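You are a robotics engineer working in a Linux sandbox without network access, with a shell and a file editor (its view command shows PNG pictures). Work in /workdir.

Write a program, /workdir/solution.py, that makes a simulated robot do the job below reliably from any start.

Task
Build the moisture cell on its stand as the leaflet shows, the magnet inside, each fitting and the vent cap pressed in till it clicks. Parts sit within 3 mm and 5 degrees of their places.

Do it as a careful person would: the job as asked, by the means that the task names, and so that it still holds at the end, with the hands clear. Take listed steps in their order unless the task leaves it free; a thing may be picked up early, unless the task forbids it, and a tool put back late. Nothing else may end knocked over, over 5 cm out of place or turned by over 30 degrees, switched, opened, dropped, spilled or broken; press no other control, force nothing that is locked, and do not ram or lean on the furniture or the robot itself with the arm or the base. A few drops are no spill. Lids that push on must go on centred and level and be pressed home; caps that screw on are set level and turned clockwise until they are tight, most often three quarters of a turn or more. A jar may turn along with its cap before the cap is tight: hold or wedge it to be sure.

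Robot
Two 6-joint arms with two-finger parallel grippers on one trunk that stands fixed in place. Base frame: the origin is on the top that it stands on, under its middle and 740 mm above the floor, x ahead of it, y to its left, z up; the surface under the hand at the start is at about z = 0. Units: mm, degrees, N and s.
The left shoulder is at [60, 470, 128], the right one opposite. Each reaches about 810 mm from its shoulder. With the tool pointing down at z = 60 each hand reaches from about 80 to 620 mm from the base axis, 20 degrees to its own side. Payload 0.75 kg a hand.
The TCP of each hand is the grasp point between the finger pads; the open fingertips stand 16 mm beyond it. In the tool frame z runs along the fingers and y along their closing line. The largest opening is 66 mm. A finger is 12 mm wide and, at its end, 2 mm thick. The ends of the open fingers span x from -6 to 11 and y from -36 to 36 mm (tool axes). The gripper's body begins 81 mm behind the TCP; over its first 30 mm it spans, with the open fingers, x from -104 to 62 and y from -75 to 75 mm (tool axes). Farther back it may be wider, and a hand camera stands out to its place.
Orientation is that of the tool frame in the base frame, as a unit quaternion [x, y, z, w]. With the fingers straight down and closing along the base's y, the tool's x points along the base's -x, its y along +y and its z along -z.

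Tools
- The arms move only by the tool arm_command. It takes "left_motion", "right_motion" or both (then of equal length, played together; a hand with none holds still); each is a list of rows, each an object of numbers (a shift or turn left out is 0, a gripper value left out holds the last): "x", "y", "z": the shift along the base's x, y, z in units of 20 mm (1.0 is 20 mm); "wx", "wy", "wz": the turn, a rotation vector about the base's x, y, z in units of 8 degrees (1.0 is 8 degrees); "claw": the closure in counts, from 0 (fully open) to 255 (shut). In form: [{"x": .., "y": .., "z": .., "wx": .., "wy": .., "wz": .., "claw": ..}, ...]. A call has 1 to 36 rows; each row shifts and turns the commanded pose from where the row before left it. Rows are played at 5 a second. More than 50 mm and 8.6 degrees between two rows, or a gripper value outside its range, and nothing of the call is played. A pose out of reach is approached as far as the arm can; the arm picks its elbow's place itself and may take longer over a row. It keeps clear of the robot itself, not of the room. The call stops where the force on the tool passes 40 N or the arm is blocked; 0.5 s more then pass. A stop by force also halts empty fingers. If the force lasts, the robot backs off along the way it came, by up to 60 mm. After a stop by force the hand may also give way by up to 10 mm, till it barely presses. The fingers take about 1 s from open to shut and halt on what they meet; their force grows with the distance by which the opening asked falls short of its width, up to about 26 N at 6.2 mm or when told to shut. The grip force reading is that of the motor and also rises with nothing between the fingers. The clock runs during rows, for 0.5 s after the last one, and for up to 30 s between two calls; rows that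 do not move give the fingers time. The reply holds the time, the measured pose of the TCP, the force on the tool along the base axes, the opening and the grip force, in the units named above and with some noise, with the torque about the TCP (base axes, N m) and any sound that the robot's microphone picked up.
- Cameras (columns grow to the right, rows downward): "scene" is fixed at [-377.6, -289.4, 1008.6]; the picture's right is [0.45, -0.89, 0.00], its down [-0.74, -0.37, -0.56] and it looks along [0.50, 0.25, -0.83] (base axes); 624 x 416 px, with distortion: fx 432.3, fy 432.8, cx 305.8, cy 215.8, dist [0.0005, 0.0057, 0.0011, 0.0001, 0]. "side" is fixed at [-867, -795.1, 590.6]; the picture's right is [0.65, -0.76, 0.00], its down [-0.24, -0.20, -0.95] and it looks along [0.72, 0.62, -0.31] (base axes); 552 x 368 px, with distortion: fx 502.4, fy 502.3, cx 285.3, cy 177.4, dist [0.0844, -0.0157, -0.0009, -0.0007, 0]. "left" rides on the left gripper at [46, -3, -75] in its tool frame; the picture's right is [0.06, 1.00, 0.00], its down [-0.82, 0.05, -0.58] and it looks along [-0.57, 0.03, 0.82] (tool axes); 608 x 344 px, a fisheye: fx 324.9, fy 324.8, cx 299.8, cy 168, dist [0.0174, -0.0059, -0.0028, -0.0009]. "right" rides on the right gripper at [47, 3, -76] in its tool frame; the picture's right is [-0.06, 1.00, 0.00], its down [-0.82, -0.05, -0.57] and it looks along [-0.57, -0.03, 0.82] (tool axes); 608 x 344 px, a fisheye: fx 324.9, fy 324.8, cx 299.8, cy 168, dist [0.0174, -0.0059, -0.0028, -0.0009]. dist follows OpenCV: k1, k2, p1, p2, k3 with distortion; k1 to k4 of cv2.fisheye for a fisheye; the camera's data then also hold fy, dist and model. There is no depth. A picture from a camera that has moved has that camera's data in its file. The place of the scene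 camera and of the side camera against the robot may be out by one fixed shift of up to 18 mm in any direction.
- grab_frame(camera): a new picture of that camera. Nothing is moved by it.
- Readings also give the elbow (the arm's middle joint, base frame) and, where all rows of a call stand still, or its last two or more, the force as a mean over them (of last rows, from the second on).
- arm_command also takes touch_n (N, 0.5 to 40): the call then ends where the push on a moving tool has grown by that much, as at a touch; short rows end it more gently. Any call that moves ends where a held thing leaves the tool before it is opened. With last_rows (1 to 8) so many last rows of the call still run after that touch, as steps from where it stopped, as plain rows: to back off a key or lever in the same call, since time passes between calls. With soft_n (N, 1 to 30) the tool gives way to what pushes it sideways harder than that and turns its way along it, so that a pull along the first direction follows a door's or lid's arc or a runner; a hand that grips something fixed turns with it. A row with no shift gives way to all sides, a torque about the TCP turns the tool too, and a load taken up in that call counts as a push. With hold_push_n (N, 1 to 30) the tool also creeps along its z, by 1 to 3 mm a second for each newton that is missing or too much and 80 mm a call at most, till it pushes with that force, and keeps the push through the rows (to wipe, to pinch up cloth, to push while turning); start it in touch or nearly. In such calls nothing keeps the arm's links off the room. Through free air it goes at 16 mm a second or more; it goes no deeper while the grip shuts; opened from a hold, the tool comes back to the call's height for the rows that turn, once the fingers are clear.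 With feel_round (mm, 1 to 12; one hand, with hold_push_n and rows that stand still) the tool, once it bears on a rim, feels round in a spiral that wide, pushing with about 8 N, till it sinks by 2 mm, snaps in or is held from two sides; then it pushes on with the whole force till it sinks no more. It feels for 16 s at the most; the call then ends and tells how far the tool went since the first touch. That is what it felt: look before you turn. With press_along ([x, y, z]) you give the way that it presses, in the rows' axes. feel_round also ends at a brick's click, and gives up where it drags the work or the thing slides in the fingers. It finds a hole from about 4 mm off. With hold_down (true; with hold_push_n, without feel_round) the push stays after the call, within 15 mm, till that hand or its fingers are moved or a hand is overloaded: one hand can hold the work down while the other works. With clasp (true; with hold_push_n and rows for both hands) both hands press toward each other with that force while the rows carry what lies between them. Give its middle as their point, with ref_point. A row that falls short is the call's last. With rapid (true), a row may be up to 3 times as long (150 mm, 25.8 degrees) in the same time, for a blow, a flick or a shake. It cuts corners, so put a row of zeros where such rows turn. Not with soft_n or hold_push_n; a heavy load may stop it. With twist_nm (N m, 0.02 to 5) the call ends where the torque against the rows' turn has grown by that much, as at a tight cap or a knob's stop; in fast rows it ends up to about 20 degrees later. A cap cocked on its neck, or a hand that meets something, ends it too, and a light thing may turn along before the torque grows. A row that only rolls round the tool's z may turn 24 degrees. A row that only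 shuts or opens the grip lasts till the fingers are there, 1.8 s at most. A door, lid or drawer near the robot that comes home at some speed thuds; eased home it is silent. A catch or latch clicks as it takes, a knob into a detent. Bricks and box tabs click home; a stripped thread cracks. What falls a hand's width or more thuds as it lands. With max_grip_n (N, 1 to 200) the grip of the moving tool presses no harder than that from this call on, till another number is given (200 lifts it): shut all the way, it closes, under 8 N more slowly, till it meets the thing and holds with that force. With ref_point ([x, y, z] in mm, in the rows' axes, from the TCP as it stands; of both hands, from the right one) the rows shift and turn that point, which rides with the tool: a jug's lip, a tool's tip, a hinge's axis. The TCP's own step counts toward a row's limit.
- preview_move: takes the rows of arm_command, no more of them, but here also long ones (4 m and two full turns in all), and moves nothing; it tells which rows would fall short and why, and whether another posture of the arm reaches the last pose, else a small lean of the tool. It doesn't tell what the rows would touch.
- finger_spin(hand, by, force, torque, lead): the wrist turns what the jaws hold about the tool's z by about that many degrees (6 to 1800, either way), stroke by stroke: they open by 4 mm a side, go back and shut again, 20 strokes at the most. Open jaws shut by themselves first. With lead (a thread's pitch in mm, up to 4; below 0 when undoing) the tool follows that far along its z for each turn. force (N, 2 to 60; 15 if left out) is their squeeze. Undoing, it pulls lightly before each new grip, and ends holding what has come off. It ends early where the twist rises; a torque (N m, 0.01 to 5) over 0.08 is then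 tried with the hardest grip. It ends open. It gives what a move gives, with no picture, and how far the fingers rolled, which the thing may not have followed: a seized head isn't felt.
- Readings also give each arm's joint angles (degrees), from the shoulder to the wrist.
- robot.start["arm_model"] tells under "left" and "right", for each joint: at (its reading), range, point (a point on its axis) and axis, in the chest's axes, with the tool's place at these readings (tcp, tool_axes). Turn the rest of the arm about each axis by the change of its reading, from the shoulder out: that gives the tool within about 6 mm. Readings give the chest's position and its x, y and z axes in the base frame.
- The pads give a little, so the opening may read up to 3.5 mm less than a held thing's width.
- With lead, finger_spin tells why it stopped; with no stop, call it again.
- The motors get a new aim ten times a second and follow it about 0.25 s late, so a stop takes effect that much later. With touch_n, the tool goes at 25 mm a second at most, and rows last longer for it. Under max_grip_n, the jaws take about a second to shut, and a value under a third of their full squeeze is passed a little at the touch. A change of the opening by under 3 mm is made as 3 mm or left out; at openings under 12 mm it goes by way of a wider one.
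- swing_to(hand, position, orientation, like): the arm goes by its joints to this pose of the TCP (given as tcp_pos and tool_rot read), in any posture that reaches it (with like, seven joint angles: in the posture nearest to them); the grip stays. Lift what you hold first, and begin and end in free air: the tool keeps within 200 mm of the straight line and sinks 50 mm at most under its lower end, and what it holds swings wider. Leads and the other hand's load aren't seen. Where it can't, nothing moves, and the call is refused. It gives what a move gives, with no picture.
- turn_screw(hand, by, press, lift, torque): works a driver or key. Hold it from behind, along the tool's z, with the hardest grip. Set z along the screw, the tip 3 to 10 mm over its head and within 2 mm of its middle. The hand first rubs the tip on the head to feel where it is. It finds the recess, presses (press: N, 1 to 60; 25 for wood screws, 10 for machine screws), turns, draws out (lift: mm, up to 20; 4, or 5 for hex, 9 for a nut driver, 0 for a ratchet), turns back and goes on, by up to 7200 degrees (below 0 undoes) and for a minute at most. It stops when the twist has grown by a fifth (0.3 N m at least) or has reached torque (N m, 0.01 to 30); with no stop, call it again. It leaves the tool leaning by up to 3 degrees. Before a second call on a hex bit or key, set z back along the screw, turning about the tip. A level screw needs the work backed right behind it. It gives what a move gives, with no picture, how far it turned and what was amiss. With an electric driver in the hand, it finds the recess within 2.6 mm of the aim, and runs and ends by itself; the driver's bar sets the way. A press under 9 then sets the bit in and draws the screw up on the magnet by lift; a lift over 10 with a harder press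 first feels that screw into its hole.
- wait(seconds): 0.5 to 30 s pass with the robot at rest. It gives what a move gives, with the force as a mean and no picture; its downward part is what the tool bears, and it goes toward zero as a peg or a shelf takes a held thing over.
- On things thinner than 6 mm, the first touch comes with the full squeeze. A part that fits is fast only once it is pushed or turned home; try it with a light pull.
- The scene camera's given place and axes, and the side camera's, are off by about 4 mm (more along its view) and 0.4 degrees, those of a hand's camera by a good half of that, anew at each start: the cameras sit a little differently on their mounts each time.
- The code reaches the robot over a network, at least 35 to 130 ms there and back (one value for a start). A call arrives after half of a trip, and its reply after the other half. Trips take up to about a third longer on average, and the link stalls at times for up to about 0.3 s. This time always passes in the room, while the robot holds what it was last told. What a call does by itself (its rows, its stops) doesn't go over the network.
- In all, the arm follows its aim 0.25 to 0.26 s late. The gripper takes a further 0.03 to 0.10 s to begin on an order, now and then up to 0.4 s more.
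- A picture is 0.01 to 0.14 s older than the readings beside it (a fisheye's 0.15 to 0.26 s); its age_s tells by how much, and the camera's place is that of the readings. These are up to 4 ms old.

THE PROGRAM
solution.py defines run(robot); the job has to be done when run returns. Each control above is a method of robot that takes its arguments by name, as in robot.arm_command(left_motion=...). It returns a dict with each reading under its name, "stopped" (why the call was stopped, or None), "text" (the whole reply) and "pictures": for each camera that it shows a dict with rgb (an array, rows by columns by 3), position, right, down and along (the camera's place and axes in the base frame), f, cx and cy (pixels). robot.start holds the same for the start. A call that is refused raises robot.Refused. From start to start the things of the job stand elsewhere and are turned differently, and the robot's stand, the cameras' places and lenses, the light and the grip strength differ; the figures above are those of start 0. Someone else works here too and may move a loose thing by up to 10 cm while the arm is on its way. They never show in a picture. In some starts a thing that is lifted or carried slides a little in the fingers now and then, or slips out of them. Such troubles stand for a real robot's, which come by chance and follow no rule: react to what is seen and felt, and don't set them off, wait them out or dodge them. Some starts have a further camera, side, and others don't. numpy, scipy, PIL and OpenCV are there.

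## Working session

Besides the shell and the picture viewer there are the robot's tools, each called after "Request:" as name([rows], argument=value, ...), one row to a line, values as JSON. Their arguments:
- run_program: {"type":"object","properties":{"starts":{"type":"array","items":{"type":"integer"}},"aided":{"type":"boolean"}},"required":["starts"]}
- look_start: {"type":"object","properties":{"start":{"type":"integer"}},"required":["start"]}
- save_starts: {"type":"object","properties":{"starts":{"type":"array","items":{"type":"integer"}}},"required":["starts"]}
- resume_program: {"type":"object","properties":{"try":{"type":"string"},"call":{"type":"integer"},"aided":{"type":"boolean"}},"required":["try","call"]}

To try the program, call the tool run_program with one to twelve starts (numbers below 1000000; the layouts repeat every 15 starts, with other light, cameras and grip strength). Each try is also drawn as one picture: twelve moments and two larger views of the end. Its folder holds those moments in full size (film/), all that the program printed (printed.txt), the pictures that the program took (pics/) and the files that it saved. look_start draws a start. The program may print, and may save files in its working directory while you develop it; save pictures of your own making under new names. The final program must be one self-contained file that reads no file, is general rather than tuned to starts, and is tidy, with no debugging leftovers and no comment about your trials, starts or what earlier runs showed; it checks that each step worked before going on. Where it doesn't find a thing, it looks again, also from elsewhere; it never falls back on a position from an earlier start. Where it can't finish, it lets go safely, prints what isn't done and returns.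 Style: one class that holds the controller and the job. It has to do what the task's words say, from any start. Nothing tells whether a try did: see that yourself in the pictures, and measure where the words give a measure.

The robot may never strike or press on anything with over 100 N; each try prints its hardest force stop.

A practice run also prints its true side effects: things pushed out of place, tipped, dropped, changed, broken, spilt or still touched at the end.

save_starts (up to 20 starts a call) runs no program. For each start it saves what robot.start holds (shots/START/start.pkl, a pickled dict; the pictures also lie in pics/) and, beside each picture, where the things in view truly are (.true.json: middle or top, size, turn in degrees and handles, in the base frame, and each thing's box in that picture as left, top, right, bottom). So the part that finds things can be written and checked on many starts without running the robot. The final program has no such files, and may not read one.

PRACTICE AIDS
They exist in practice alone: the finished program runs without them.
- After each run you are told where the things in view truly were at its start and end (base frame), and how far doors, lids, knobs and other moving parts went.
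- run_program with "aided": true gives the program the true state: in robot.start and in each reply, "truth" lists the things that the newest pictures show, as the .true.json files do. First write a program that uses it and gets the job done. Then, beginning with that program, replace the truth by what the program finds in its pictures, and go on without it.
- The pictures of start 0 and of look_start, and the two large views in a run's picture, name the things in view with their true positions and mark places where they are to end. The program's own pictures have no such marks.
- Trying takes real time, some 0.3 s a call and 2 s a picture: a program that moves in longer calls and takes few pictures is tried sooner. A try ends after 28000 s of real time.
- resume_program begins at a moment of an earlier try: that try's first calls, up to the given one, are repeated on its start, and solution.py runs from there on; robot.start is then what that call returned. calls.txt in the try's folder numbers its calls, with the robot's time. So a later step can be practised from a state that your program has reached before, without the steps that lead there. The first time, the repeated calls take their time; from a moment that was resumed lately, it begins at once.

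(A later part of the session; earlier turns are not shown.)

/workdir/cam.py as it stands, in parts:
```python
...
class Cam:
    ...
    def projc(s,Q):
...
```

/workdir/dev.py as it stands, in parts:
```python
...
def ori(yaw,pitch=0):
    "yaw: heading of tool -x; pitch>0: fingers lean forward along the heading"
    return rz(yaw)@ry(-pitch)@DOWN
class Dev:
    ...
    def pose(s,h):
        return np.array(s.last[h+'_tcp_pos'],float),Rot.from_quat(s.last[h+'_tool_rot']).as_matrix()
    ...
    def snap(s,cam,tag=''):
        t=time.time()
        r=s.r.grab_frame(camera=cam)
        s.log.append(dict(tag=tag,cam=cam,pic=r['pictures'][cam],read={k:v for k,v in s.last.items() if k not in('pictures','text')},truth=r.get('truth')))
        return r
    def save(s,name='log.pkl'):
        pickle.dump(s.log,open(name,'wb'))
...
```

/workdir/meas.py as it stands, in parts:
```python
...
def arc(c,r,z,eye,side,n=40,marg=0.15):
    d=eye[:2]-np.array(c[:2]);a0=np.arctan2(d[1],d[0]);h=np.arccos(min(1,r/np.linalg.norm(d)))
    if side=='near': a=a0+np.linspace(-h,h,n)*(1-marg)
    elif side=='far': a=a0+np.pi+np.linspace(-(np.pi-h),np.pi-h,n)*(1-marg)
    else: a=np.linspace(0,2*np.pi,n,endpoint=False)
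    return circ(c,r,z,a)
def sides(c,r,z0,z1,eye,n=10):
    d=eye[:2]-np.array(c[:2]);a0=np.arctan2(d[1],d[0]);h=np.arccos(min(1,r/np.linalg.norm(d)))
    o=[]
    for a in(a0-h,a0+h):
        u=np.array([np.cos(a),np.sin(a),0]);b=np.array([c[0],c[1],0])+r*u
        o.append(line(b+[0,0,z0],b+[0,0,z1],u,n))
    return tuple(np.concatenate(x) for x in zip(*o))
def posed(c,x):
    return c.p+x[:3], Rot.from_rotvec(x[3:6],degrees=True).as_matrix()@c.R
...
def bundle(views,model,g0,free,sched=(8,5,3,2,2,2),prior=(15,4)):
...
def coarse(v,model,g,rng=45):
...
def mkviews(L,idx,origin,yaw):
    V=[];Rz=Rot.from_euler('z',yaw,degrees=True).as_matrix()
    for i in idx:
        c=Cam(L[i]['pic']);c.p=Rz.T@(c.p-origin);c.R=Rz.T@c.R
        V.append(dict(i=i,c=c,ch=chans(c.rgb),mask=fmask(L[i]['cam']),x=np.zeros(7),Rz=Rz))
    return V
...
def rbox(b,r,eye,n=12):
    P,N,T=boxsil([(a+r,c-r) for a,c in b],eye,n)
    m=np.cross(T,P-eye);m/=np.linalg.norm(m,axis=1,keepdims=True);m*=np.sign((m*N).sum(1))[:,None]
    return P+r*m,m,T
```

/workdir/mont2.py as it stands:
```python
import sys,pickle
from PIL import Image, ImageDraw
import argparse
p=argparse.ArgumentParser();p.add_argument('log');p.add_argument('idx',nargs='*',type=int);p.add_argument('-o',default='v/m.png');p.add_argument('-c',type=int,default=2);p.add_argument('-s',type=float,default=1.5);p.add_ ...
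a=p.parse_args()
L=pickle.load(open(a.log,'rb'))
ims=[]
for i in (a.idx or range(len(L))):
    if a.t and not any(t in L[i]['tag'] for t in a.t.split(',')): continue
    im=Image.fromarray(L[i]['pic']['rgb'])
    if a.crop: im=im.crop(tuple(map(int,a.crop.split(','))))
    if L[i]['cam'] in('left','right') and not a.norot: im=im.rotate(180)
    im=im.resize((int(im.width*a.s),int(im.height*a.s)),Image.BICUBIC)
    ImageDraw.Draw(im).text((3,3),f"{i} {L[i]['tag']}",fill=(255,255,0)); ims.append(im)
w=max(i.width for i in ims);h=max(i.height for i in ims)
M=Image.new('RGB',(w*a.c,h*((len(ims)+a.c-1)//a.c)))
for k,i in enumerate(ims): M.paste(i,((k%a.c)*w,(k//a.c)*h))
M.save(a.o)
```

Request:
run_program(starts=[1,4,5,9])

```text
start 1: the program ran to its end; ended at 107 s after 93 calls; force stops 0; side effects: none; picture: runs/005_start1/film.png
truly, at the start (base frame, mm): titration vessel middle [162.0, 133.0, 43.0], turned -59.0 degrees; cell lid middle [39.0, 287.0, 14.0], turned 179.0 degrees; stirring magnet middle [-3.0, -192.0, 4.0], turned 91.0 degrees; septum stopper middle [169.0, -194.0, 96.0], turned 82.0 degrees; dosing tip middle [153.0, -306.0, 78.0], turned 82.0 degrees; drain tip middle [163.0, -231.0, 72.0], turned 82.0 degrees; platinum electrode middle [174.0, -157.0, 85.0], turned 82.0 degrees; drying tube middle [158.0, -269.0, 128.0], turned 82.0 degrees; vent cap middle [246.0, -259.0, 12.0], turned 63.0 degrees; fitting holder middle [163.0, -231.0, 46.0], turned -98.0 degrees; leaflet middle [451.0, 220.0, 133.0], turned -70.0 degrees; small parts holder middle [60.0, -225.0, 11.0], turned -90.0 degrees; bottle cap middle [725.0, 507.0, 227.0], turned -93.0 degrees
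truly, at the end (base frame, mm): titration vessel middle [162.0, 133.0, 43.0], turned -59.0 degrees; cell lid middle [39.0, 287.0, 14.0], turned 179.0 degrees; stirring magnet middle [-3.0, -192.0, 4.0], turned 91.0 degrees; septum stopper middle [169.0, -194.0, 96.0], turned 82.0 degrees; dosing tip middle [153.0, -306.0, 78.0], turned 82.0 degrees; drain tip middle [163.0, -231.0, 72.0], turned 82.0 degrees; platinum electrode middle [174.0, -157.0, 85.0], turned 82.0 degrees; drying tube middle [158.0, -269.0, 128.0], turned 82.0 degrees; vent cap middle [246.0, -259.0, 12.0], turned 63.0 degrees; fitting holder middle [163.0, -231.0, 46.0], turned -98.0 degrees; small parts holder middle [60.0, -225.0, 11.0], turned -90.0 degrees; leaflet middle [451.0, 220.0, 133.0], turned -70.0 degrees

start 4: the program ran to its end; ended at 106 s after 93 calls; force stops 0; side effects: none; picture: runs/005_start4/film.png
truly, at the start (base frame, mm): titration vessel middle [182.0, 51.0, 43.0], turned -141.0 degrees; cell lid middle [56.0, 131.0, 14.0], turned -3.0 degrees; stirring magnet middle [127.0, -215.0, 4.0], turned -37.0 degrees; septum stopper middle [271.0, -306.0, 96.0], turned 69.0 degrees; dosing tip middle [231.0, -412.0, 78.0], turned 69.0 degrees; drain tip middle [258.0, -341.0, 72.0], turned 69.0 degrees; platinum electrode middle [284.0, -271.0, 85.0], turned 69.0 degrees; drying tube middle [244.0, -376.0, 128.0], turned 69.0 degrees; vent cap middle [61.0, -158.0, 12.0], turned -132.0 degrees; fitting holder middle [258.0, -341.0, 46.0], turned -111.0 degrees; bath thermometer middle [240.0, 805.0, 101.0], turned 90.0 degrees; leaflet middle [410.0, 145.0, 133.0], turned -87.0 degrees; bottle cap middle [725.0, 407.0, 227.0], turned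 -93.0 degrees; small parts holder middle [-1.0, -196.0, 11.0], turned -116.0 degrees
truly, at the end (base frame, mm): titration vessel middle [182.0, 51.0, 43.0], turned -141.0 degrees; cell lid middle [56.0, 131.0, 14.0], turned -3.0 degrees; stirring magnet middle [127.0, -215.0, 4.0], turned -37.0 degrees; septum stopper middle [271.0, -306.0, 96.0], turned 69.0 degrees; dosing tip middle [231.0, -412.0, 78.0], turned 69.0 degrees; drain tip middle [258.0, -341.0, 72.0], turned 69.0 degrees; platinum electrode middle [284.0, -271.0, 85.0], turned 69.0 degrees; drying tube middle [244.0, -376.0, 128.0], turned 69.0 degrees; vent cap middle [61.0, -158.0, 12.0], turned -132.0 degrees; fitting holder middle [258.0, -341.0, 46.0], turned -111.0 degrees; leaflet middle [410.0, 145.0, 133.0], turned -87.0 degrees; small parts holder middle [-1.0, -196.0, 11.0], turned -116.0 degrees

start 5: the program ran to its end; ended at 104 s after 93 calls; force stops 0; side effects: none; picture: runs/005_start5/film.png
truly, at the start (base frame, mm): titration vessel middle [21.0, 297.0, 43.0], turned -169.0 degrees; cell lid middle [258.0, 297.0, 14.0], turned -42.0 degrees; stirring magnet middle [163.0, -325.0, 4.0], turned 131.0 degrees; septum stopper middle [249.0, -94.0, 96.0], turned 61.0 degrees; dosing tip middle [194.0, -193.0, 78.0], turned 61.0 degrees; drain tip middle [231.0, -126.0, 72.0], turned 61.0 degrees; platinum electrode middle [268.0, -61.0, 85.0], turned 61.0 degrees; drying tube middle [213.0, -160.0, 128.0], turned 61.0 degrees; vent cap middle [37.0, -228.0, 12.0], turned 179.0 degrees; leaflet middle [500.0, 303.0, 133.0], turned -92.0 degrees; bottle cap middle [734.0, 512.0, 197.0], turned -71.0 degrees; bottle cap middle [725.0, 607.0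, 227.0], turned -93.0 degrees; reagent bottle middle [734.0, 512.0, 139.0], turned -71.0 degrees; reagent bottle middle [725.0, 607.0, 154.0], turned -93.0 degrees; fitting holder middle [231.0, -126.0, 46.0], turned -119.0 degrees
truly, at the end (base frame, mm): titration vessel middle [21.0, 297.0, 43.0], turned -169.0 degrees; cell lid middle [258.0, 297.0, 14.0], turned -42.0 degrees; stirring magnet middle [163.0, -325.0, 4.0], turned 131.0 degrees; septum stopper middle [249.0, -94.0, 96.0], turned 61.0 degrees; dosing tip middle [194.0, -193.0, 78.0], turned 61.0 degrees; drain tip middle [231.0, -126.0, 72.0], turned 61.0 degrees; platinum electrode middle [268.0, -61.0, 85.0], turned 61.0 degrees; drying tube middle [213.0, -160.0, 128.0], turned 61.0 degrees; vent cap middle [37.0, -228.0, 12.0], turned 179.0 degrees; fitting holder middle [231.0, -126.0, 46.0], turned -119.0 degrees; leaflet middle [500.0, 303.0, 133.0], turned -92.0 degrees

start 9: the program ran to its end; ended at 101 s after 93 calls; force stops 0; side effects: none; picture: runs/005_start9/film.png
truly, at the start (base frame, mm): titration vessel middle [187.0, 239.0, 43.0], turned -62.0 degrees; cell lid middle [8.0, 252.0, 14.0], turned -168.0 degrees; stirring magnet middle [190.0, -88.0, 4.0], turned -72.0 degrees; septum stopper middle [283.0, -159.0, 96.0], turned 87.0 degrees; dosing tip middle [278.0, -272.0, 78.0], turned 87.0 degrees; drain tip middle [281.0, -196.0, 72.0], turned 87.0 degrees; platinum electrode middle [285.0, -121.0, 85.0], turned 87.0 degrees; drying tube middle [280.0, -234.0, 128.0], turned 87.0 degrees; vent cap middle [1.0, -168.0, 12.0], turned -42.0 degrees; leaflet middle [399.0, 366.0, 133.0], turned -81.0 degrees; fitting holder middle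 [281.0, -196.0, 46.0], turned -93.0 degrees; bottle cap middle [734.0, 512.0, 197.0], turned -71.0 degrees; bottle cap middle [725.0, 607.0, 227.0], turned -93.0 degrees; small parts holder middle [60.0, -125.0, 11.0], turned -90.0 degrees; reagent bottle middle [734.0, 512.0, 139.0], turned -71.0 degrees; reagent bottle middle [725.0, 607.0, 154.0], turned -93.0 degrees
truly, at the end (base frame, mm): titration vessel middle [187.0, 239.0, 43.0], turned -62.0 degrees; cell lid middle [8.0, 252.0, 14.0], turned -168.0 degrees; stirring magnet middle [190.0, -88.0, 4.0], turned -72.0 degrees; septum stopper middle [283.0, -159.0, 96.0], turned 87.0 degrees; dosing tip middle [278.0, -272.0, 78.0], turned 87.0 degrees; drain tip middle [281.0, -196.0, 72.0], turned 87.0 degrees; platinum electrode middle [285.0, -121.0, 85.0], turned 87.0 degrees; drying tube middle [280.0, -234.0, 128.0], turned 87.0 degrees; vent cap middle [1.0, -168.0, 12.0], turned -42.0 degrees; leaflet middle [399.0, 366.0, 133.0], turned -81.0 degrees; fitting holder middle [281.0, -196.0, 46.0], turned -93.0 degrees; small parts holder middle [60.0, -125.0, 11.0], turned -90.0 degrees
```

```bash
cd /workdir; cat > m_cal.py <<'E'
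from meas import *
import sys,io,contextlib
def model(g,eye):
    o=[]
    o.append((rbox(((-65,95),(-60,60),(1,60)),5,eye,14),'g',1,1))
    o.append((arc((0,0),38,74,eye,'far',24),'g',-1,-1));o.append((arc((0,0),38,60,eye,'near',24),'g',-1,-1))
    o.append((arc((0,0),31,60,eye,'far',16,.35),'g',1,1));o.append((arc((0,0),31,71,eye,'near',16,.35),'g',1,1))
    o.append((arc((68,0),10,136.5,eye,'near',8,.3),'g',-1,-1))
    o.append((sides((68,0),5,62,85,eye,6),'g',-1,-1))
    return o
out={}
for s,y in((1,0),(4,-100),(5,100),(9,100)):
    L=pickle.load(open(f'runs/005_start{s}/log.pkl','rb'))
    V=mkviews(L,range(44),np.array([150,y,0]),0)
    for v in V:
        coarse(v,model,{},50)
        with contextlib.redirect_stdout(io.StringIO()): bundle([v],model,{},[])
        p,R=posed(v['c'],v['x']);e=np.concatenate([(((v['c'].projc((P-p)@R)-u)*n).sum(1))[ok] for ((P,N,T),*_),(u,n,ok) in zip(model({},p),v['obs'])])
        v['inl']=(abs(e)<.7).sum()
    out[s]=dict(model=L[-1]['read']['arm_model'],v=[dict(h=L[v['i']]['cam'],read=L[v['i']]['read'],p0=v['c'].p+[150,y,0],R0=v['c'].R,x=v['x'],inl=v['inl']) for v in V])
    print(s,[v['inl'].item() for v in V])
pickle.dump(out,open('v/cal.pkl','wb'))
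E
time python3 m_cal.py
cat > m_cal2.py <<'E'
from meas import *
D=pickle.load(open('v/cal.pkl','rb'))
J=[0,1,3,4,5,6]
def chain(m,q):
    R=np.eye(3);t=np.zeros(3);A=[];P=[]
    for j in J:
        a=R@np.array(m['axis'][j]);a/=np.linalg.norm(a);p=R@np.array(m['point'][j])+t
        r=Rot.from_rotvec(a*(q[j]-m['at'][j]),degrees=True).as_matrix();R=r@R;t=r@(t-p)+p;A.append(a);P.append(p+[0,0,128])
    return np.array(A),np.array(P),R@np.array(m['tcp'])+t+[0,0,128]
for s,d in D.items():
  for h in('left','right'):
    m=d['model'][h];V=[v for v in d['v'] if v['h']==h and v['inl']>90]
    rows=[];Y=[];ex=[]
    for v in V:
        A,P,tcp=chain(m,v['read'][h+'_joint angles']);ex.append(tcp-v['read'][h+'_tcp_pos'])
        st=np.array([160,{1:0,4:-100}.get(s,100),50.])
        # error as displacement at the stand and rotation
        w=np.radians(v['x'][3:6]);y=np.r_[v['x'][:3]+np.cross(w,st-v['p0']),v['x'][3:6]]
        cols=[np.r_[np.radians(1)*np.cross(a,st-p),a] for a,p in zip(A,P)]
        Rc=v['R0']
        cols+=[np.r_[Rc[:,k],0,0,0] for k in range(3)]+[np.r_[np.radians(1)*np.cross(Rc[:,k],st-v['p0']),Rc[:,k]] for k in range(3)]
        cols+=[np.r_[1,0,0,0,0,0],np.r_[0,1,0,0,0,0],np.r_[0,0,1,0,0,0]]
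        com=v['read'][h+'_tcp_pos']+(P[4]-v['read'][h+'_tcp_pos'])*.6
        g=[np.cross(com-p,[0,0,-1])@a/100 for a,p in zip(A,P)]
        cols+=[cols[k]*g[k] for k in(1,2,3,4)]
        cols+=[cols[k]*np.tanh(g[k]*30) for k in(3,4)]
        rows.append(np.array(cols).T);Y.append(y)
    rows=np.array(rows);Y=np.array(Y);W=np.array([1,1,1,3,3,3.])
    print('start',s,h,len(V),'fk err',np.abs(ex).max(0),'raw rms',np.sqrt((Y**2).mean(0)))
    sig=np.r_[[3]*6,[2]*3,[.3]*3,[3]*3,[1]*4,1,1]
    for n in(15,19,21):
        A=np.vstack([(rows[:,:,:n]*W[:,None]).reshape(-1,n),np.diag(1/sig[:n])]);b=np.r_[(Y*W).ravel(),np.zeros(n)]
        x=np.linalg.lstsq(A,b,rcond=None)[0];r=Y-rows[:,:,:n]@x
        print('  ',n,'res',np.sqrt((r**2).mean(0)),'q',x[:6],'cam',x[6:12],'st',x[12:15],x[15:])
E
python3 m_cal2.py
```

```text
1 [174, 146, 156, 169, 175, 180, 159, 157, 142, 174, 162, 144, 178, 162, 165, 179, 174, 174, 155, 150, 149, 151, 177, 158, 167, 153, 176, 151, 165, 176, 172, 175, 177, 161, 164, 140, 168, 150, 181, 159, 173, 38, 165, 169]
4 [150, 179, 151, 179, 165, 159, 180, 178, 156, 170, 147, 158, 132, 163, 181, 181, 148, 132, 167, 175, 179, 170, 173, 182, 164, 176, 152, 160, 178, 157, 176, 178, 163, 144, 175, 171, 155, 162, 173, 179, 177, 138, 140, 146]
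5 [142, 146, 150, 136, 178, 151, 160, 162, 148, 142, 146, 133, 146, 179, 130, 147, 157, 179, 160, 136, 175, 178, 174, 164, 171, 177, 166, 128, 164, 161, 158, 162, 166, 176, 164, 164, 156, 167, 160, 148, 165, 159, 176, 159]
9 [150, 157, 150, 167, 178, 167, 173, 168, 124, 157, 171, 158, 160, 167, 174, 133, 157, 142, 152, 157, 160, 132, 155, 174, 159, 173, 172, 182, 182, 173, 171, 174, 150, 163, 169, 171, 177, 178, 179, 165, 179, 162, 178, 177]
start 1 left 22 fk err [0.57 0.53 0.62] raw rms [27.25  6.73  7.2   1.42  3.95  2.32]
   15 res [0.36 0.24 0.27 0.18 0.1  0.1 ] q [-0.95 -0.42 -0.48  4.19  1.64 -2.59] cam [-0.32 -1.55  1.44 -0.19 -0.15 -0.07] st [ 0.6   4.95 -3.78] []
   19 res [0.39 0.28 0.25 0.16 0.1  0.1 ] q [-0.94 -0.85  0.27  4.19  1.49 -2.59] cam [-0.4  -1.24  0.69 -0.15 -0.15 -0.07] st [ 1.01  3.82 -4.21] [ 0.05 -0.14 -0.18 -0.05]
   21 res [0.39 0.28 0.26 0.16 0.1  0.1 ] q [-0.94 -0.86  0.29  4.2   1.49 -2.59] cam [-0.41 -1.25  0.71 -0.16 -0.15 -0.07] st [ 1.04  3.8  -4.19] [ 0.05 -0.14 -0.22 -0.09  0.01  0.01]
start 1 right 21 fk err [0.63 0.36 0.43] raw rms [12.42 19.78  5.7   1.81  2.31  2.07]
   15 res [0.31 0.29 0.38 0.12 0.15 0.14] q [-0.27 -0.01  0.16  1.54  2.12 -2.17] cam [-3.06 -1.72 -2.73  0.09  0.24  0.21] st [ 2.3  -3.66 -1.2 ] []
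   19 res [0.24 0.26 0.33 0.12 0.16 0.14] q [-0.32 -0.6   0.15  1.55  2.07 -2.22] cam [-2.94 -2.05 -2.26  0.16  0.25  0.21] st [ 2.42 -2.71 -0.96] [ 0.1   0.07 -0.08  0.23]
   21 res [0.22 0.26 0.33 0.12 0.15 0.14] q [-0.31 -0.62  0.18  1.55  2.05 -2.21] cam [-2.93 -2.07 -2.26  0.17  0.25  0.21] st [ 2.48 -2.67 -0.9 ] [ 0.1   0.06 -0.22  0.32  0.02 -0.01]
start 4 left 22 fk err [0.42 0.31 0.61] raw rms [ 9.32 12.9   7.06  2.71  1.52  1.32]
   15 res [0.38 0.26 0.24 0.13 0.16 0.11] q [ 0.44 -0.33  0.76  0.06 -3.02 -1.3 ] cam [-1.76 -0.94 -1.29 -0.3   0.16  0.17] st [-7.62  2.24 -1.77] []
   19 res [0.36 0.3  0.19 0.1  0.15 0.1 ] q [ 0.45 -1.4   1.42  0.09 -3.24 -1.29] cam [-2.37 -1.2  -1.24 -0.21  0.16  0.18] st [-6.15 -0.08 -1.59] [ 0.14 -0.01 -0.03  0.13]
   21 res [0.32 0.31 0.2  0.1  0.15 0.11] q [ 0.45 -1.44  1.51  0.13 -3.2  -1.29] cam [-2.4  -1.15 -1.19 -0.23  0.16  0.19] st [-6.04 -0.18 -1.58] [ 0.14 -0.03 -0.1   0.16  0.06 -0.03]
start 4 right 22 fk err [0.41 0.46 0.52] raw rms [6.4  2.24 7.63 0.56 0.58 0.46]
   15 res [0.33 0.56 0.81 0.2  0.33 0.12] q [ 0.32 -0.05 -0.47  0.39 -0.41  0.77] cam [-1.96  2.28 -6.18  0.44 -0.07  0.  ] st [-4.17 -2.05 -1.48] []
   19 res [0.32 0.47 0.8  0.23 0.34 0.12] q [ 0.35 -0.22 -0.93  0.41 -0.3   0.82] cam [-1.78  0.92 -4.53  0.38 -0.07 -0.  ] st [-3.78 -2.16  0.33] [0.08 0.12 0.46 0.55]
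   21 res [0.32 0.48 0.81 0.23 0.34 0.12] q [ 0.37 -0.19 -0.97  0.42 -0.3   0.84] cam [-1.73  0.91 -4.5   0.38 -0.08 -0.01] st [-3.65 -2.28  0.32] [ 0.07  0.12  0.55  0.45 -0.03  0.01]
start 5 left 22 fk err [0.46 0.38 0.48] raw rms [6.1  6.53 3.05 1.39 0.32 0.29]
   15 res [0.41 0.32 0.54 0.2  0.2  0.15] q [ 0.2  -0.18 -0.3   0.54 -0.31  0.46] cam [ 0.9   0.94  0.28 -0.49  0.01 -0.02] st [-4.9   1.99 -3.11] []
   19 res [0.39 0.31 0.5  0.21 0.2  0.15] q [ 0.21 -0.48  0.19  0.58 -0.26  0.48] cam [ 0.7   0.53  0.43 -0.54  0.03 -0.  ] st [-4.19  1.12 -2.75] [ 0.05 -0.12  0.5   0.16]
   21 res [0.36 0.33 0.5  0.21 0.19 0.15] q [ 0.24 -0.51  0.3   0.58 -0.27  0.51] cam [ 0.67  0.51  0.49 -0.54  0.03 -0.  ] st [-4.01  1.07 -2.65] [ 0.06 -0.15  0.34  0.11  0.04  0.02]
start 5 right 22 fk err [0.46 0.28 0.61] raw rms [4.69 5.05 5.89 0.55 3.86 2.55]
   15 res [0.37 0.46 0.42 0.11 0.22 0.1 ] q [ 1.68  0.11 -0.28 -3.77 -1.23 -1.45] cam [ 0.01 -0.43 -4.49  0.08  0.34  0.22] st [-4.91 -0.86  0.36] []
   19 res [0.4  0.4  0.39 0.12 0.19 0.08] q [ 1.67 -1.03 -0.61 -3.54 -0.95 -1.41] cam [ 0.49 -0.76 -3.18 -0.01  0.21  0.12] st [-3.2   0.67  0.04] [0.18 0.19 1.1  0.19]
   21 res [0.41 0.39 0.38 0.12 0.19 0.09] q [ 1.74 -1.07 -0.54 -3.51 -0.95 -1.35] cam [ 0.54 -0.58 -3.07 -0.03  0.21  0.12] st [-2.67  0.52  0.05] [ 0.18  0.19  0.99  0.29  0.09 -0.05]
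start 9 left 22 fk err [0.51 0.34 0.57] raw rms [18.84  4.82  9.82  2.1   3.28  2.59]
   15 res [0.31 0.31 0.45 0.2  0.15 0.08] q [-0.81 -0.61  0.15  3.32  0.12  2.24] cam [-1.23  0.19 -3.65 -0.23 -0.19 -0.14] st [-2.98  4.46 -1.55] []
   19 res [0.32 0.36 0.39 0.2  0.15 0.08] q [-0.78 -0.94 -0.41  3.35  0.17  2.28] cam [-1.34 -0.04 -3.65 -0.24 -0.18 -0.13] st [-2.41  3.97 -1.44] [ 0.09  0.2   0.19 -0.02]
   21 res [0.31 0.37 0.38 0.2  0.14 0.08] q [-0.78 -0.93 -0.32  3.35  0.17  2.28] cam [-1.34 -0.05 -3.65 -0.24 -0.18 -0.13] st [-2.41  3.95 -1.42] [ 0.09  0.17  0.15 -0.06  0.01  0.01]
start 9 right 22 fk err [0.52 0.3  0.5 ] raw rms [4.9  6.6  4.98 0.94 1.63 1.82]
   15 res [0.19 0.22 0.25 0.11 0.14 0.17] q [ 0.57  0.25  0.06 -1.47  0.37 -1.42] cam [ 2.13  0.08 -3.11 -0.11 -0.01 -0.07] st [-3.6   1.3  -0.47] []
   19 res [0.18 0.19 0.24 0.11 0.14 0.16] q [ 0.55 -0.09 -0.16 -1.43  0.43 -1.42] cam [ 2.21 -0.32 -2.54 -0.12 -0.02 -0.08] st [-3.38  1.71 -0.31] [0.06 0.08 0.3  0.16]
   21 res [0.18 0.19 0.25 0.11 0.14 0.16] q [ 0.55 -0.09 -0.19 -1.43  0.38 -1.43] cam [ 2.19 -0.33 -2.54 -0.12 -0.02 -0.08] st [-3.39  1.68 -0.25] [ 0.06  0.09  0.29  0.13 -0.    0.05]
real	1m2.177s
user	1m1.071s
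sys	0m1.212s
```

```bash
cd /workdir
cat > solution.py <<'E'
import sys,os
sys.path.insert(0,'/workdir')
from dev import *
def run(robot):
    d=Dev(robot)
    s=int(os.getcwd().split('start')[-1].split('_')[0])
    d.go('right',[250,-420,400],ori(0),quiet=True)
    for h,sg in(('left',1),('right',-1)):
        d.go(h,[380,430*sg,450],ori(0,65),quiet=True,rest=3)
        for c in(0,60,120,170,210,255,0):
            d.last=robot.arm_command(**{h+'_motion':[{'claw':c}]*5})
            print(h,c,d.last[h+'_opening'],d.last[h+'_grasp_force'])
            d.snap(h,'finger')
        d.go(h,[250,430*sg,400],ori(0,0),quiet=True,rest=3)
    if s==1:
        T=[]
        h='right'
        def go(p,R,**k):
            d.go(h,p,R,quiet=True,**k); T.append((np.array(p,float),R,*d.pose(h),d.last[h+'_joint angles'],d.last[h+'_ft_force'],d.last[h+'_wrist_torque'],d.last['time_s']))
        p=np.array([150,-20,260.]);R=ori(80,40)
        go(p,R,rest=2);go(p,R);go(p,R)
        for ax in range(3):
            for st in [1]*10+[-1]*16+[1]*6:
                p=p+np.eye(3)[ax]*st;go(p,R)
        rng=np.random.default_rng(0)
        for k in range(60):
            go(p+rng.normal(size=3)*5,Rot.from_rotvec(rng.normal(size=3)*1.,degrees=True).as_matrix()@R)
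        pickle.dump((T,robot.start['arm_model']),open('steps.pkl','wb'))
    d.save()
E
```

```text
(no output)
```

Request:
run_program(starts=[1,4])

```text
start 1: the program ran to its end; ended at 177 s after 192 calls; force stops 0; side effects: none; picture: runs/006_start1/film.png
truly, at the start (base frame, mm): titration vessel middle [162.0, 133.0, 43.0], turned -59.0 degrees; cell lid middle [39.0, 287.0, 14.0], turned 179.0 degrees; stirring magnet middle [-3.0, -192.0, 4.0], turned 91.0 degrees; septum stopper middle [169.0, -194.0, 96.0], turned 82.0 degrees; dosing tip middle [153.0, -306.0, 78.0], turned 82.0 degrees; drain tip middle [163.0, -231.0, 72.0], turned 82.0 degrees; platinum electrode middle [174.0, -157.0, 85.0], turned 82.0 degrees; drying tube middle [158.0, -269.0, 128.0], turned 82.0 degrees; vent cap middle [246.0, -259.0, 12.0], turned 63.0 degrees; fitting holder middle [163.0, -231.0, 46.0], turned -98.0 degrees; leaflet middle [451.0, 220.0, 133.0], turned -70.0 degrees; small parts holder middle [60.0, -225.0, 11.0], turned -90.0 degrees; bottle cap middle [725.0, 507.0, 227.0], turned -93.0 degrees
truly, at the end (base frame, mm): titration vessel middle [162.0, 133.0, 43.0], turned -59.0 degrees; cell lid middle [39.0, 287.0, 14.0], turned 179.0 degrees; stirring magnet middle [-3.0, -192.0, 4.0], turned 91.0 degrees; septum stopper middle [169.0, -194.0, 96.0], turned 82.0 degrees; dosing tip middle [153.0, -306.0, 78.0], turned 82.0 degrees; drain tip middle [163.0, -231.0, 72.0], turned 82.0 degrees; platinum electrode middle [174.0, -157.0, 85.0], turned 82.0 degrees; drying tube middle [158.0, -269.0, 128.0], turned 82.0 degrees; vent cap middle [246.0, -259.0, 12.0], turned 63.0 degrees; fitting holder middle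 [163.0, -231.0, 46.0], turned -98.0 degrees; small parts holder middle [60.0, -225.0, 11.0], turned -90.0 degrees; leaflet middle [451.0, 220.0, 133.0], turned -70.0 degrees
left 0 66.0 0.1
left 60 49.9 0.2
left 120 34.9 0.0
left 170 22.1 0.0
left 210 12.0 0.0
left 255 0.0 24.0
left 0 66.0 0.0
right 0 66.0 0.1
right 60 49.9 0.2
right 120 34.9 0.1
right 170 22.1 0.1
right 210 12.0 0.0
right 255 0.0 24.0
right 0 65.5 0.0

start 4: the program ran to its end; ended at 40 s after 33 calls; force stops 0; side effects: none; picture: runs/006_start4/film.png
truly, at the start (base frame, mm): titration vessel middle [182.0, 51.0, 43.0], turned -141.0 degrees; cell lid middle [56.0, 131.0, 14.0], turned -3.0 degrees; stirring magnet middle [127.0, -215.0, 4.0], turned -37.0 degrees; septum stopper middle [271.0, -306.0, 96.0], turned 69.0 degrees; dosing tip middle [231.0, -412.0, 78.0], turned 69.0 degrees; drain tip middle [258.0, -341.0, 72.0], turned 69.0 degrees; platinum electrode middle [284.0, -271.0, 85.0], turned 69.0 degrees; drying tube middle [244.0, -376.0, 128.0], turned 69.0 degrees; vent cap middle [61.0, -158.0, 12.0], turned -132.0 degrees; fitting holder middle [258.0, -341.0, 46.0], turned -111.0 degrees; bath thermometer middle [240.0, 805.0, 101.0], turned 90.0 degrees; leaflet middle [410.0, 145.0, 133.0], turned -87.0 degrees; bottle cap middle [725.0, 407.0, 227.0], turned -93.0 degrees; small parts holder middle [-1.0, -196.0, 11.0], turned -116.0 degrees
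truly, at the end (base frame, mm): titration vessel middle [182.0, 51.0, 43.0], turned -141.0 degrees; cell lid middle [56.0, 131.0, 14.0], turned -3.0 degrees; stirring magnet middle [127.0, -215.0, 4.0], turned -37.0 degrees; septum stopper middle [271.0, -306.0, 96.0], turned 69.0 degrees; dosing tip middle [231.0, -412.0, 78.0], turned 69.0 degrees; drain tip middle [258.0, -341.0, 72.0], turned 69.0 degrees; platinum electrode middle [284.0, -271.0, 85.0], turned 69.0 degrees; drying tube middle [244.0, -376.0, 128.0], turned 69.0 degrees; vent cap middle [61.0, -158.0, 12.0], turned -132.0 degrees; fitting holder middle [258.0, -341.0, 46.0], turned -111.0 degrees
left 0 66.0 0.0
left 60 49.9 0.0
left 120 35.1 0.1
left 170 22.1 0.0
left 210 12.0 0.0
left 255 0.0 25.9
left 0 66.0 0.0
right 0 66.0 0.0
right 60 49.9 0.0
right 120 35.1 0.0
right 170 22.1 0.1
right 210 12.0 0.0
right 255 0.0 25.9
right 0 65.5 0.0
```

```bash
cd /workdir; cat runs/006_start1/printed.txt; python3 mont2.py runs/006_start1/log.pkl 0 3 5 7 10 12 -c 2 -s 1.5; cat > m_steps.py <<'E'
from meas import *
T,M=pickle.load(open('runs/006_start1/steps.pkl','rb'));m=M['right']
J=[0,1,3,4,5,6]
def chain(q):
    R=np.eye(3);t=np.zeros(3);A=[];P=[]
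    for k,j in enumerate(J):
        a=R@np.array(m['axis'][j]);a/=np.linalg.norm(a);p=R@np.array(m['point'][j])+t
        r=Rot.from_rotvec(a*(q[k]-m['at'][j]),degrees=True).as_matrix();R=r@R;t=r@(t-p)+p;A.append(a);P.append(p+[0,0,128])
    return np.array(A),np.array(P),R@np.array(m['tcp'])+t+[0,0,128]
prev=None
for i,(pc,Rc,pm,Rm,q,F,Tq,t) in enumerate(T):
    q=np.array(q)[J];A,P,tcp=chain(q)
    Jm=np.array([np.r_[np.radians(1)*np.cross(a,tcp-p),a] for a,p in zip(A,P)]).T
    e=np.linalg.solve(Jm,np.r_[pc-pm,Rot.from_matrix(Rc@Rm.T).as_rotvec(degrees=True)])
    if prev is not None:
        dq=np.linalg.solve(Jm,np.r_[pm-prev[0],Rot.from_matrix(Rm@prev[1].T).as_rotvec(degrees=True)])
        if (i<36 and i%2) or (66<i<99 and i%2) or 99<=i<115: print(i,pc-T[0][0],pm-T[0][0],'lag',e,'dq',dq)
    prev=(pm,Rm)
E
python3 m_steps.py
```

```text
left 0 66.0 0.1
left 60 49.9 0.2
left 120 34.9 0.0
left 170 22.1 0.0
left 210 12.0 0.0
left 255 0.0 24.0
left 0 66.0 0.0
right 0 66.0 0.1
right 60 49.9 0.2
right 120 34.9 0.1
right 170 22.1 0.1
right 210 12.0 0.0
right 255 0.0 24.0
right 0 65.5 0.0
1 [0. 0. 0.] [  1.7  -2.8 -10.9] lag [ 0.45 -0.24 -1.38 -0.57  0.55  0.41] dq [ 0.02  0.01 -0.03 -0.02  0.02  0.03]
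3 [1. 0. 0.] [ 1.6 -2.  -9.3] lag [ 0.22 -0.18 -1.25 -0.33  0.63  0.16] dq [ 0.06 -0.02 -0.13 -0.08 -0.11  0.01]
5 [3. 0. 0.] [ 1.1 -1.1 -8.4] lag [-0.15 -0.24 -1.   -0.18  0.44  0.15] dq [ 0.    0.09 -0.2   0.11  0.14 -0.31]
7 [5. 0. 0.] [ 2.8 -1.3 -7.4] lag [-0.07 -0.18 -0.87 -0.53  0.22  0.54] dq [-0.4   0.   -0.02  0.51  0.   -0.71]
9 [7. 0. 0.] [ 4.4 -1.8 -7.1] lag [-0.23 -0.05 -0.98 -0.14  0.25  0.12] dq [-0.09 -0.05  0.04 -0.17 -0.03  0.07]
11 [9. 0. 0.] [ 6.5 -2.2 -6.8] lag [-0.19  0.03 -1.01 -0.16  0.2   0.17] dq [-0.2  -0.01 -0.04  0.17  0.07 -0.27]
13 [9. 0. 0.] [ 6.7 -2.  -6.7] lag [-0.17 -0.01 -0.94 -0.18  0.17  0.2 ] dq [ 0.    0.02 -0.04 -0.    0.02  0.01]
15 [7. 0. 0.] [ 7.3 -2.1 -6.7] lag [ 0.22 -0.14 -0.78 -0.39  0.05  0.68] dq [-0.04  0.02 -0.03 -0.09  0.08  0.  ]
17 [5. 0. 0.] [ 6.4 -1.5 -6.5] lag [ 0.31 -0.25 -0.65 -0.31  0.11  0.56] dq [ 0.22  0.06 -0.08 -0.2   0.02  0.31]
19 [3. 0. 0.] [ 5.  -1.3 -6.7] lag [ 0.4  -0.31 -0.62 -0.4   0.14  0.69] dq [-0. -0. -0.  0. -0. -0.]
21 [1. 0. 0.] [ 3.2 -0.7 -6.6] lag [ 0.42 -0.42 -0.48 -0.41  0.11  0.7 ] dq [ 0.09  0.01 -0.04 -0.08  0.02  0.13]
23 [-1.  0.  0.] [ 1.4 -0.3 -6.5] lag [ 0.46 -0.55 -0.26 -0.51 -0.08  0.71] dq [ 0.07  0.   -0.   -0.06 -0.    0.1 ]
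25 [-3.  0.  0.] [-0.6 -0.2 -6.7] lag [ 0.42 -0.59 -0.24 -0.4  -0.1   0.7 ] dq [ 0.02 -0.    0.   -0.01 -0.    0.02]
27 [-5.  0.  0.] [-2.2  0.  -6.8] lag [ 0.45 -0.6  -0.29 -0.33  0.04  0.69] dq [ 0.21 -0.08  0.14 -0.27 -0.15  0.32]
29 [-5.  0.  0.] [-4.1  0.4 -7.5] lag [ 0.16 -0.65 -0.32 -0.18  0.06  0.34] dq [ 0.02 -0.    0.   -0.01 -0.    0.02]
31 [-3.  0.  0.] [-4.5  0.5 -7.4] lag [-0.18 -0.56 -0.42 -0.04  0.12  0.03] dq [-0.01  0.   -0.02  0.17 -0.02 -0.18]
33 [-1.  0.  0.] [-3.1  0.2 -7.4] lag [-0.24 -0.52 -0.43 -0.08  0.   -0.01] dq [-0.3   0.01 -0.01  0.26  0.01 -0.41]
35 [0. 1. 0.] [-2.8 -0.2 -7.5] lag [-0.25 -0.3  -0.66 -0.19 -0.11  0.12] dq [-0.    0.04 -0.12 -0.03  0.28 -0.  ]
67 [0. 0. 1.] [-1.1 -3.2 -7. ] lag [ 0.05  0.05 -1.19 -0.33  0.17  0.4 ] dq [ 0.07  0.06 -0.22 -0.26  0.22  0.37]
69 [0. 0. 3.] [-0.9 -2.3 -4.1] lag [ 0.09 -0.03 -1.   -0.46  0.21  0.67] dq [-0.1   0.   -0.13  0.18 -0.02 -0.34]
71 [0. 0. 5.] [-0.9 -2.  -3.2] lag [ 0.08 -0.09 -1.13 -0.46  0.41  0.66] dq [-0.02 -0.01  0.02  0.02 -0.   -0.03]
73 [0. 0. 7.] [-0.6 -1.9 -1.7] lag [ 0.12 -0.19 -1.05 -0.46  0.28  0.69] dq [ 0.02  0.01 -0.12 -0.05  0.25  0.04]
75 [0. 0. 9.] [-0.7 -1.5  0.7] lag [ 0.09 -0.25 -0.91 -0.43  0.2   0.64] dq [ 0.01  0.04 -0.35 -0.02  0.31  0.03]
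77 [0. 0. 9.] [-0.6 -1.6  0.8] lag [ 0.11 -0.23 -0.91 -0.44  0.18  0.67] dq [-0.   -0.   -0.02 -0.    0.02  0.  ]
79 [0. 0. 7.] [-0.4 -0.8  1.3] lag [ 0.07 -0.23 -0.54 -0.3   0.07  0.47] dq [ 0.06  0.04 -0.05 -0.18 -0.1   0.22]
81 [0. 0. 5.] [-0.4 -0.8  0.6] lag [ 0.03 -0.18 -0.39 -0.17 -0.05  0.37] dq [ 0.01 -0.05  0.24  0.   -0.2  -0.  ]
83 [0. 0. 3.] [ 0.  -0.2 -0.7] lag [ 0.07 -0.22 -0.29 -0.19  0.07  0.33] dq [-0.04  0.08  0.18  0.04 -0.26 -0.07]
85 [0. 0. 1.] [-0.1 -0.3 -1.5] lag [ 0.06 -0.11 -0.24 -0.22  0.06  0.33] dq [ 0.    0.    0.02  0.   -0.02 -0.  ]
87 [ 0.  0. -1.] [ 0.1 -0.4 -3.2] lag [ 0.1  -0.09 -0.2  -0.25  0.01  0.39] dq [-0.02 -0.03  0.08  0.05 -0.2  -0.05]
89 [ 0.  0. -3.] [-0.1 -0.4 -5. ] lag [ 0.07 -0.09 -0.17 -0.22 -0.03  0.34] dq [-0.02 -0.01  0.06  0.05 -0.2  -0.04]
91 [ 0.  0. -5.] [ 0.  -0.5 -7.8] lag [ 0.11 -0.11 -0.27 -0.32  0.03  0.34] dq [-0.02 -0.04  0.62  0.05 -0.49  0.12]
93 [ 0.  0. -5.] [-0.1 -0.6 -8.6] lag [ 0.1  -0.11 -0.43 -0.31  0.19  0.33] dq [ 0.    0.    0.02  0.   -0.02 -0.  ]
95 [ 0.  0. -3.] [-0.4 -1.1 -9.3] lag [ 0.11 -0.17 -0.76 -0.44  0.33  0.5 ] dq [ 0.04  0.05 -0.06 -0.07  0.16  0.07]
97 [ 0.  0. -1.] [-0.5 -1.8 -9.7] lag [ 0.15 -0.22 -1.05 -0.55  0.37  0.61] dq [-0.04  0.01 -0.06  0.1   0.34 -0.09]
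99 [ 0.63 -0.66  3.2 ] [-0.3 -2.  -8.2] lag [ 0.14 -0.49 -1.12 -0.69  0.35  0.54] dq [-0.1  -0.02 -0.14  0.27  0.19 -0.65]
100 [ 6.52  4.74 -3.52] [  1.3   1.3 -10.4] lag [-0.35  0.48 -1.67 -0.63  0.7   0.41] dq [-0.01  0.96 -0.9  -0.33  0.48 -0.04]
101 [-11.63  -1.09  -6.23] [-11.7  -0.1 -15.4] lag [ 0.21 -0.97 -0.14 -0.76 -0.19  0.83] dq [ 2.38 -0.41  1.28 -2.54 -0.5   4.11]
102 [ 2.06  5.21 -0.64] [ -2.9   3.5 -10.8] lag [-0.71 -0.23 -1.2   0.49  0.28 -0.68] dq [-1.6  -0.11  0.21  2.12 -2.28 -3.16]
103 [ 4.52  0.47 -3.72] [  0.2  -1.4 -10.6] lag [-0.4   0.09 -1.17 -0.28  0.44  0.28] dq [-0.71  0.05 -0.82  0.58  2.54 -1.14]
104 [-5.05 -1.05 -0.8 ] [ -3.6   0.2 -10.7] lag [ 0.3  -1.07 -0.15 -0.48 -0.11  0.81] dq [ 0.38 -0.13  0.43  0.45 -0.92  0.6 ]
105 [-3.27 -0.65  3.92] [-2.8  0.3 -5.4] lag [ 0.02 -0.86 -0.35  0.05  0.08 -0.43] dq [ 0.11 -0.68  0.33 -0.63 -1.05 -0.53]
106 [6.73 3.91 1.32] [ 3.9  1.8 -4.5] lag [-0.27  0.23 -1.22 -0.1   0.6   0.06] dq [-2.37  1.43 -2.36  4.73  3.   -4.32]
107 [9.01 6.58 1.79] [ 9.8  3.9 -4.7] lag [ 0.35  0.14 -1.22 -0.58  0.58  0.53] dq [ 0.34  0.89 -1.27 -3.13  0.86  2.67]
108 [-6.44  1.98  2.15] [-5.5  4.3 -7.8] lag [ 0.21 -1.11 -0.21 -0.46  0.27  0.59] dq [ 3.48 -1.05  2.42 -5.3  -2.74  6.64]
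109 [-2.18 -5.85  8.7 ] [-3.3 -4.4 -7.1] lag [-0.11 -1.18 -1.08 -0.23  0.73  0.25] dq [-1.43 -0.57 -0.29  2.8   2.86 -2.5 ]
110 [7.92 6.6  3.17] [ 7.   4.7 -5.1] lag [ 0.07 -0.13 -1.1  -0.41  0.36  0.49] dq [-1.41  2.56 -3.71  1.21  2.16 -2.94]
111 [ 5.02 -3.09  9.11] [ 6.4  1.3 -2.3] lag [ 0.16 -1.58  0.1  -0.37  0.25  0.1 ] dq [ 0.15 -1.    0.85 -0.51 -0.5   0.36]
112 [ 0.25 10.01  0.94] [ 1.9  9.9 -2.5] lag [ 0.41 -0.18 -0.36 -0.68  0.33  1.1 ] dq [ 1.57  0.63  0.   -2.63 -2.28  4.18]
113 [-6.39  3.15  2.91] [-4.1  6.5 -8.3] lag [ 0.28 -1.53  0.16 -0.27 -0.04  0.33] dq [-0.06 -1.06  2.64  2.38 -2.26 -3.51]
114 [-1.44  7.87 -2.16] [-3.7  6.  -9.7] lag [-0.1  -0.09 -1.01 -0.4   0.26  0.6 ] dq [-0.29  0.72 -1.2   0.62  2.11 -0.18]
```

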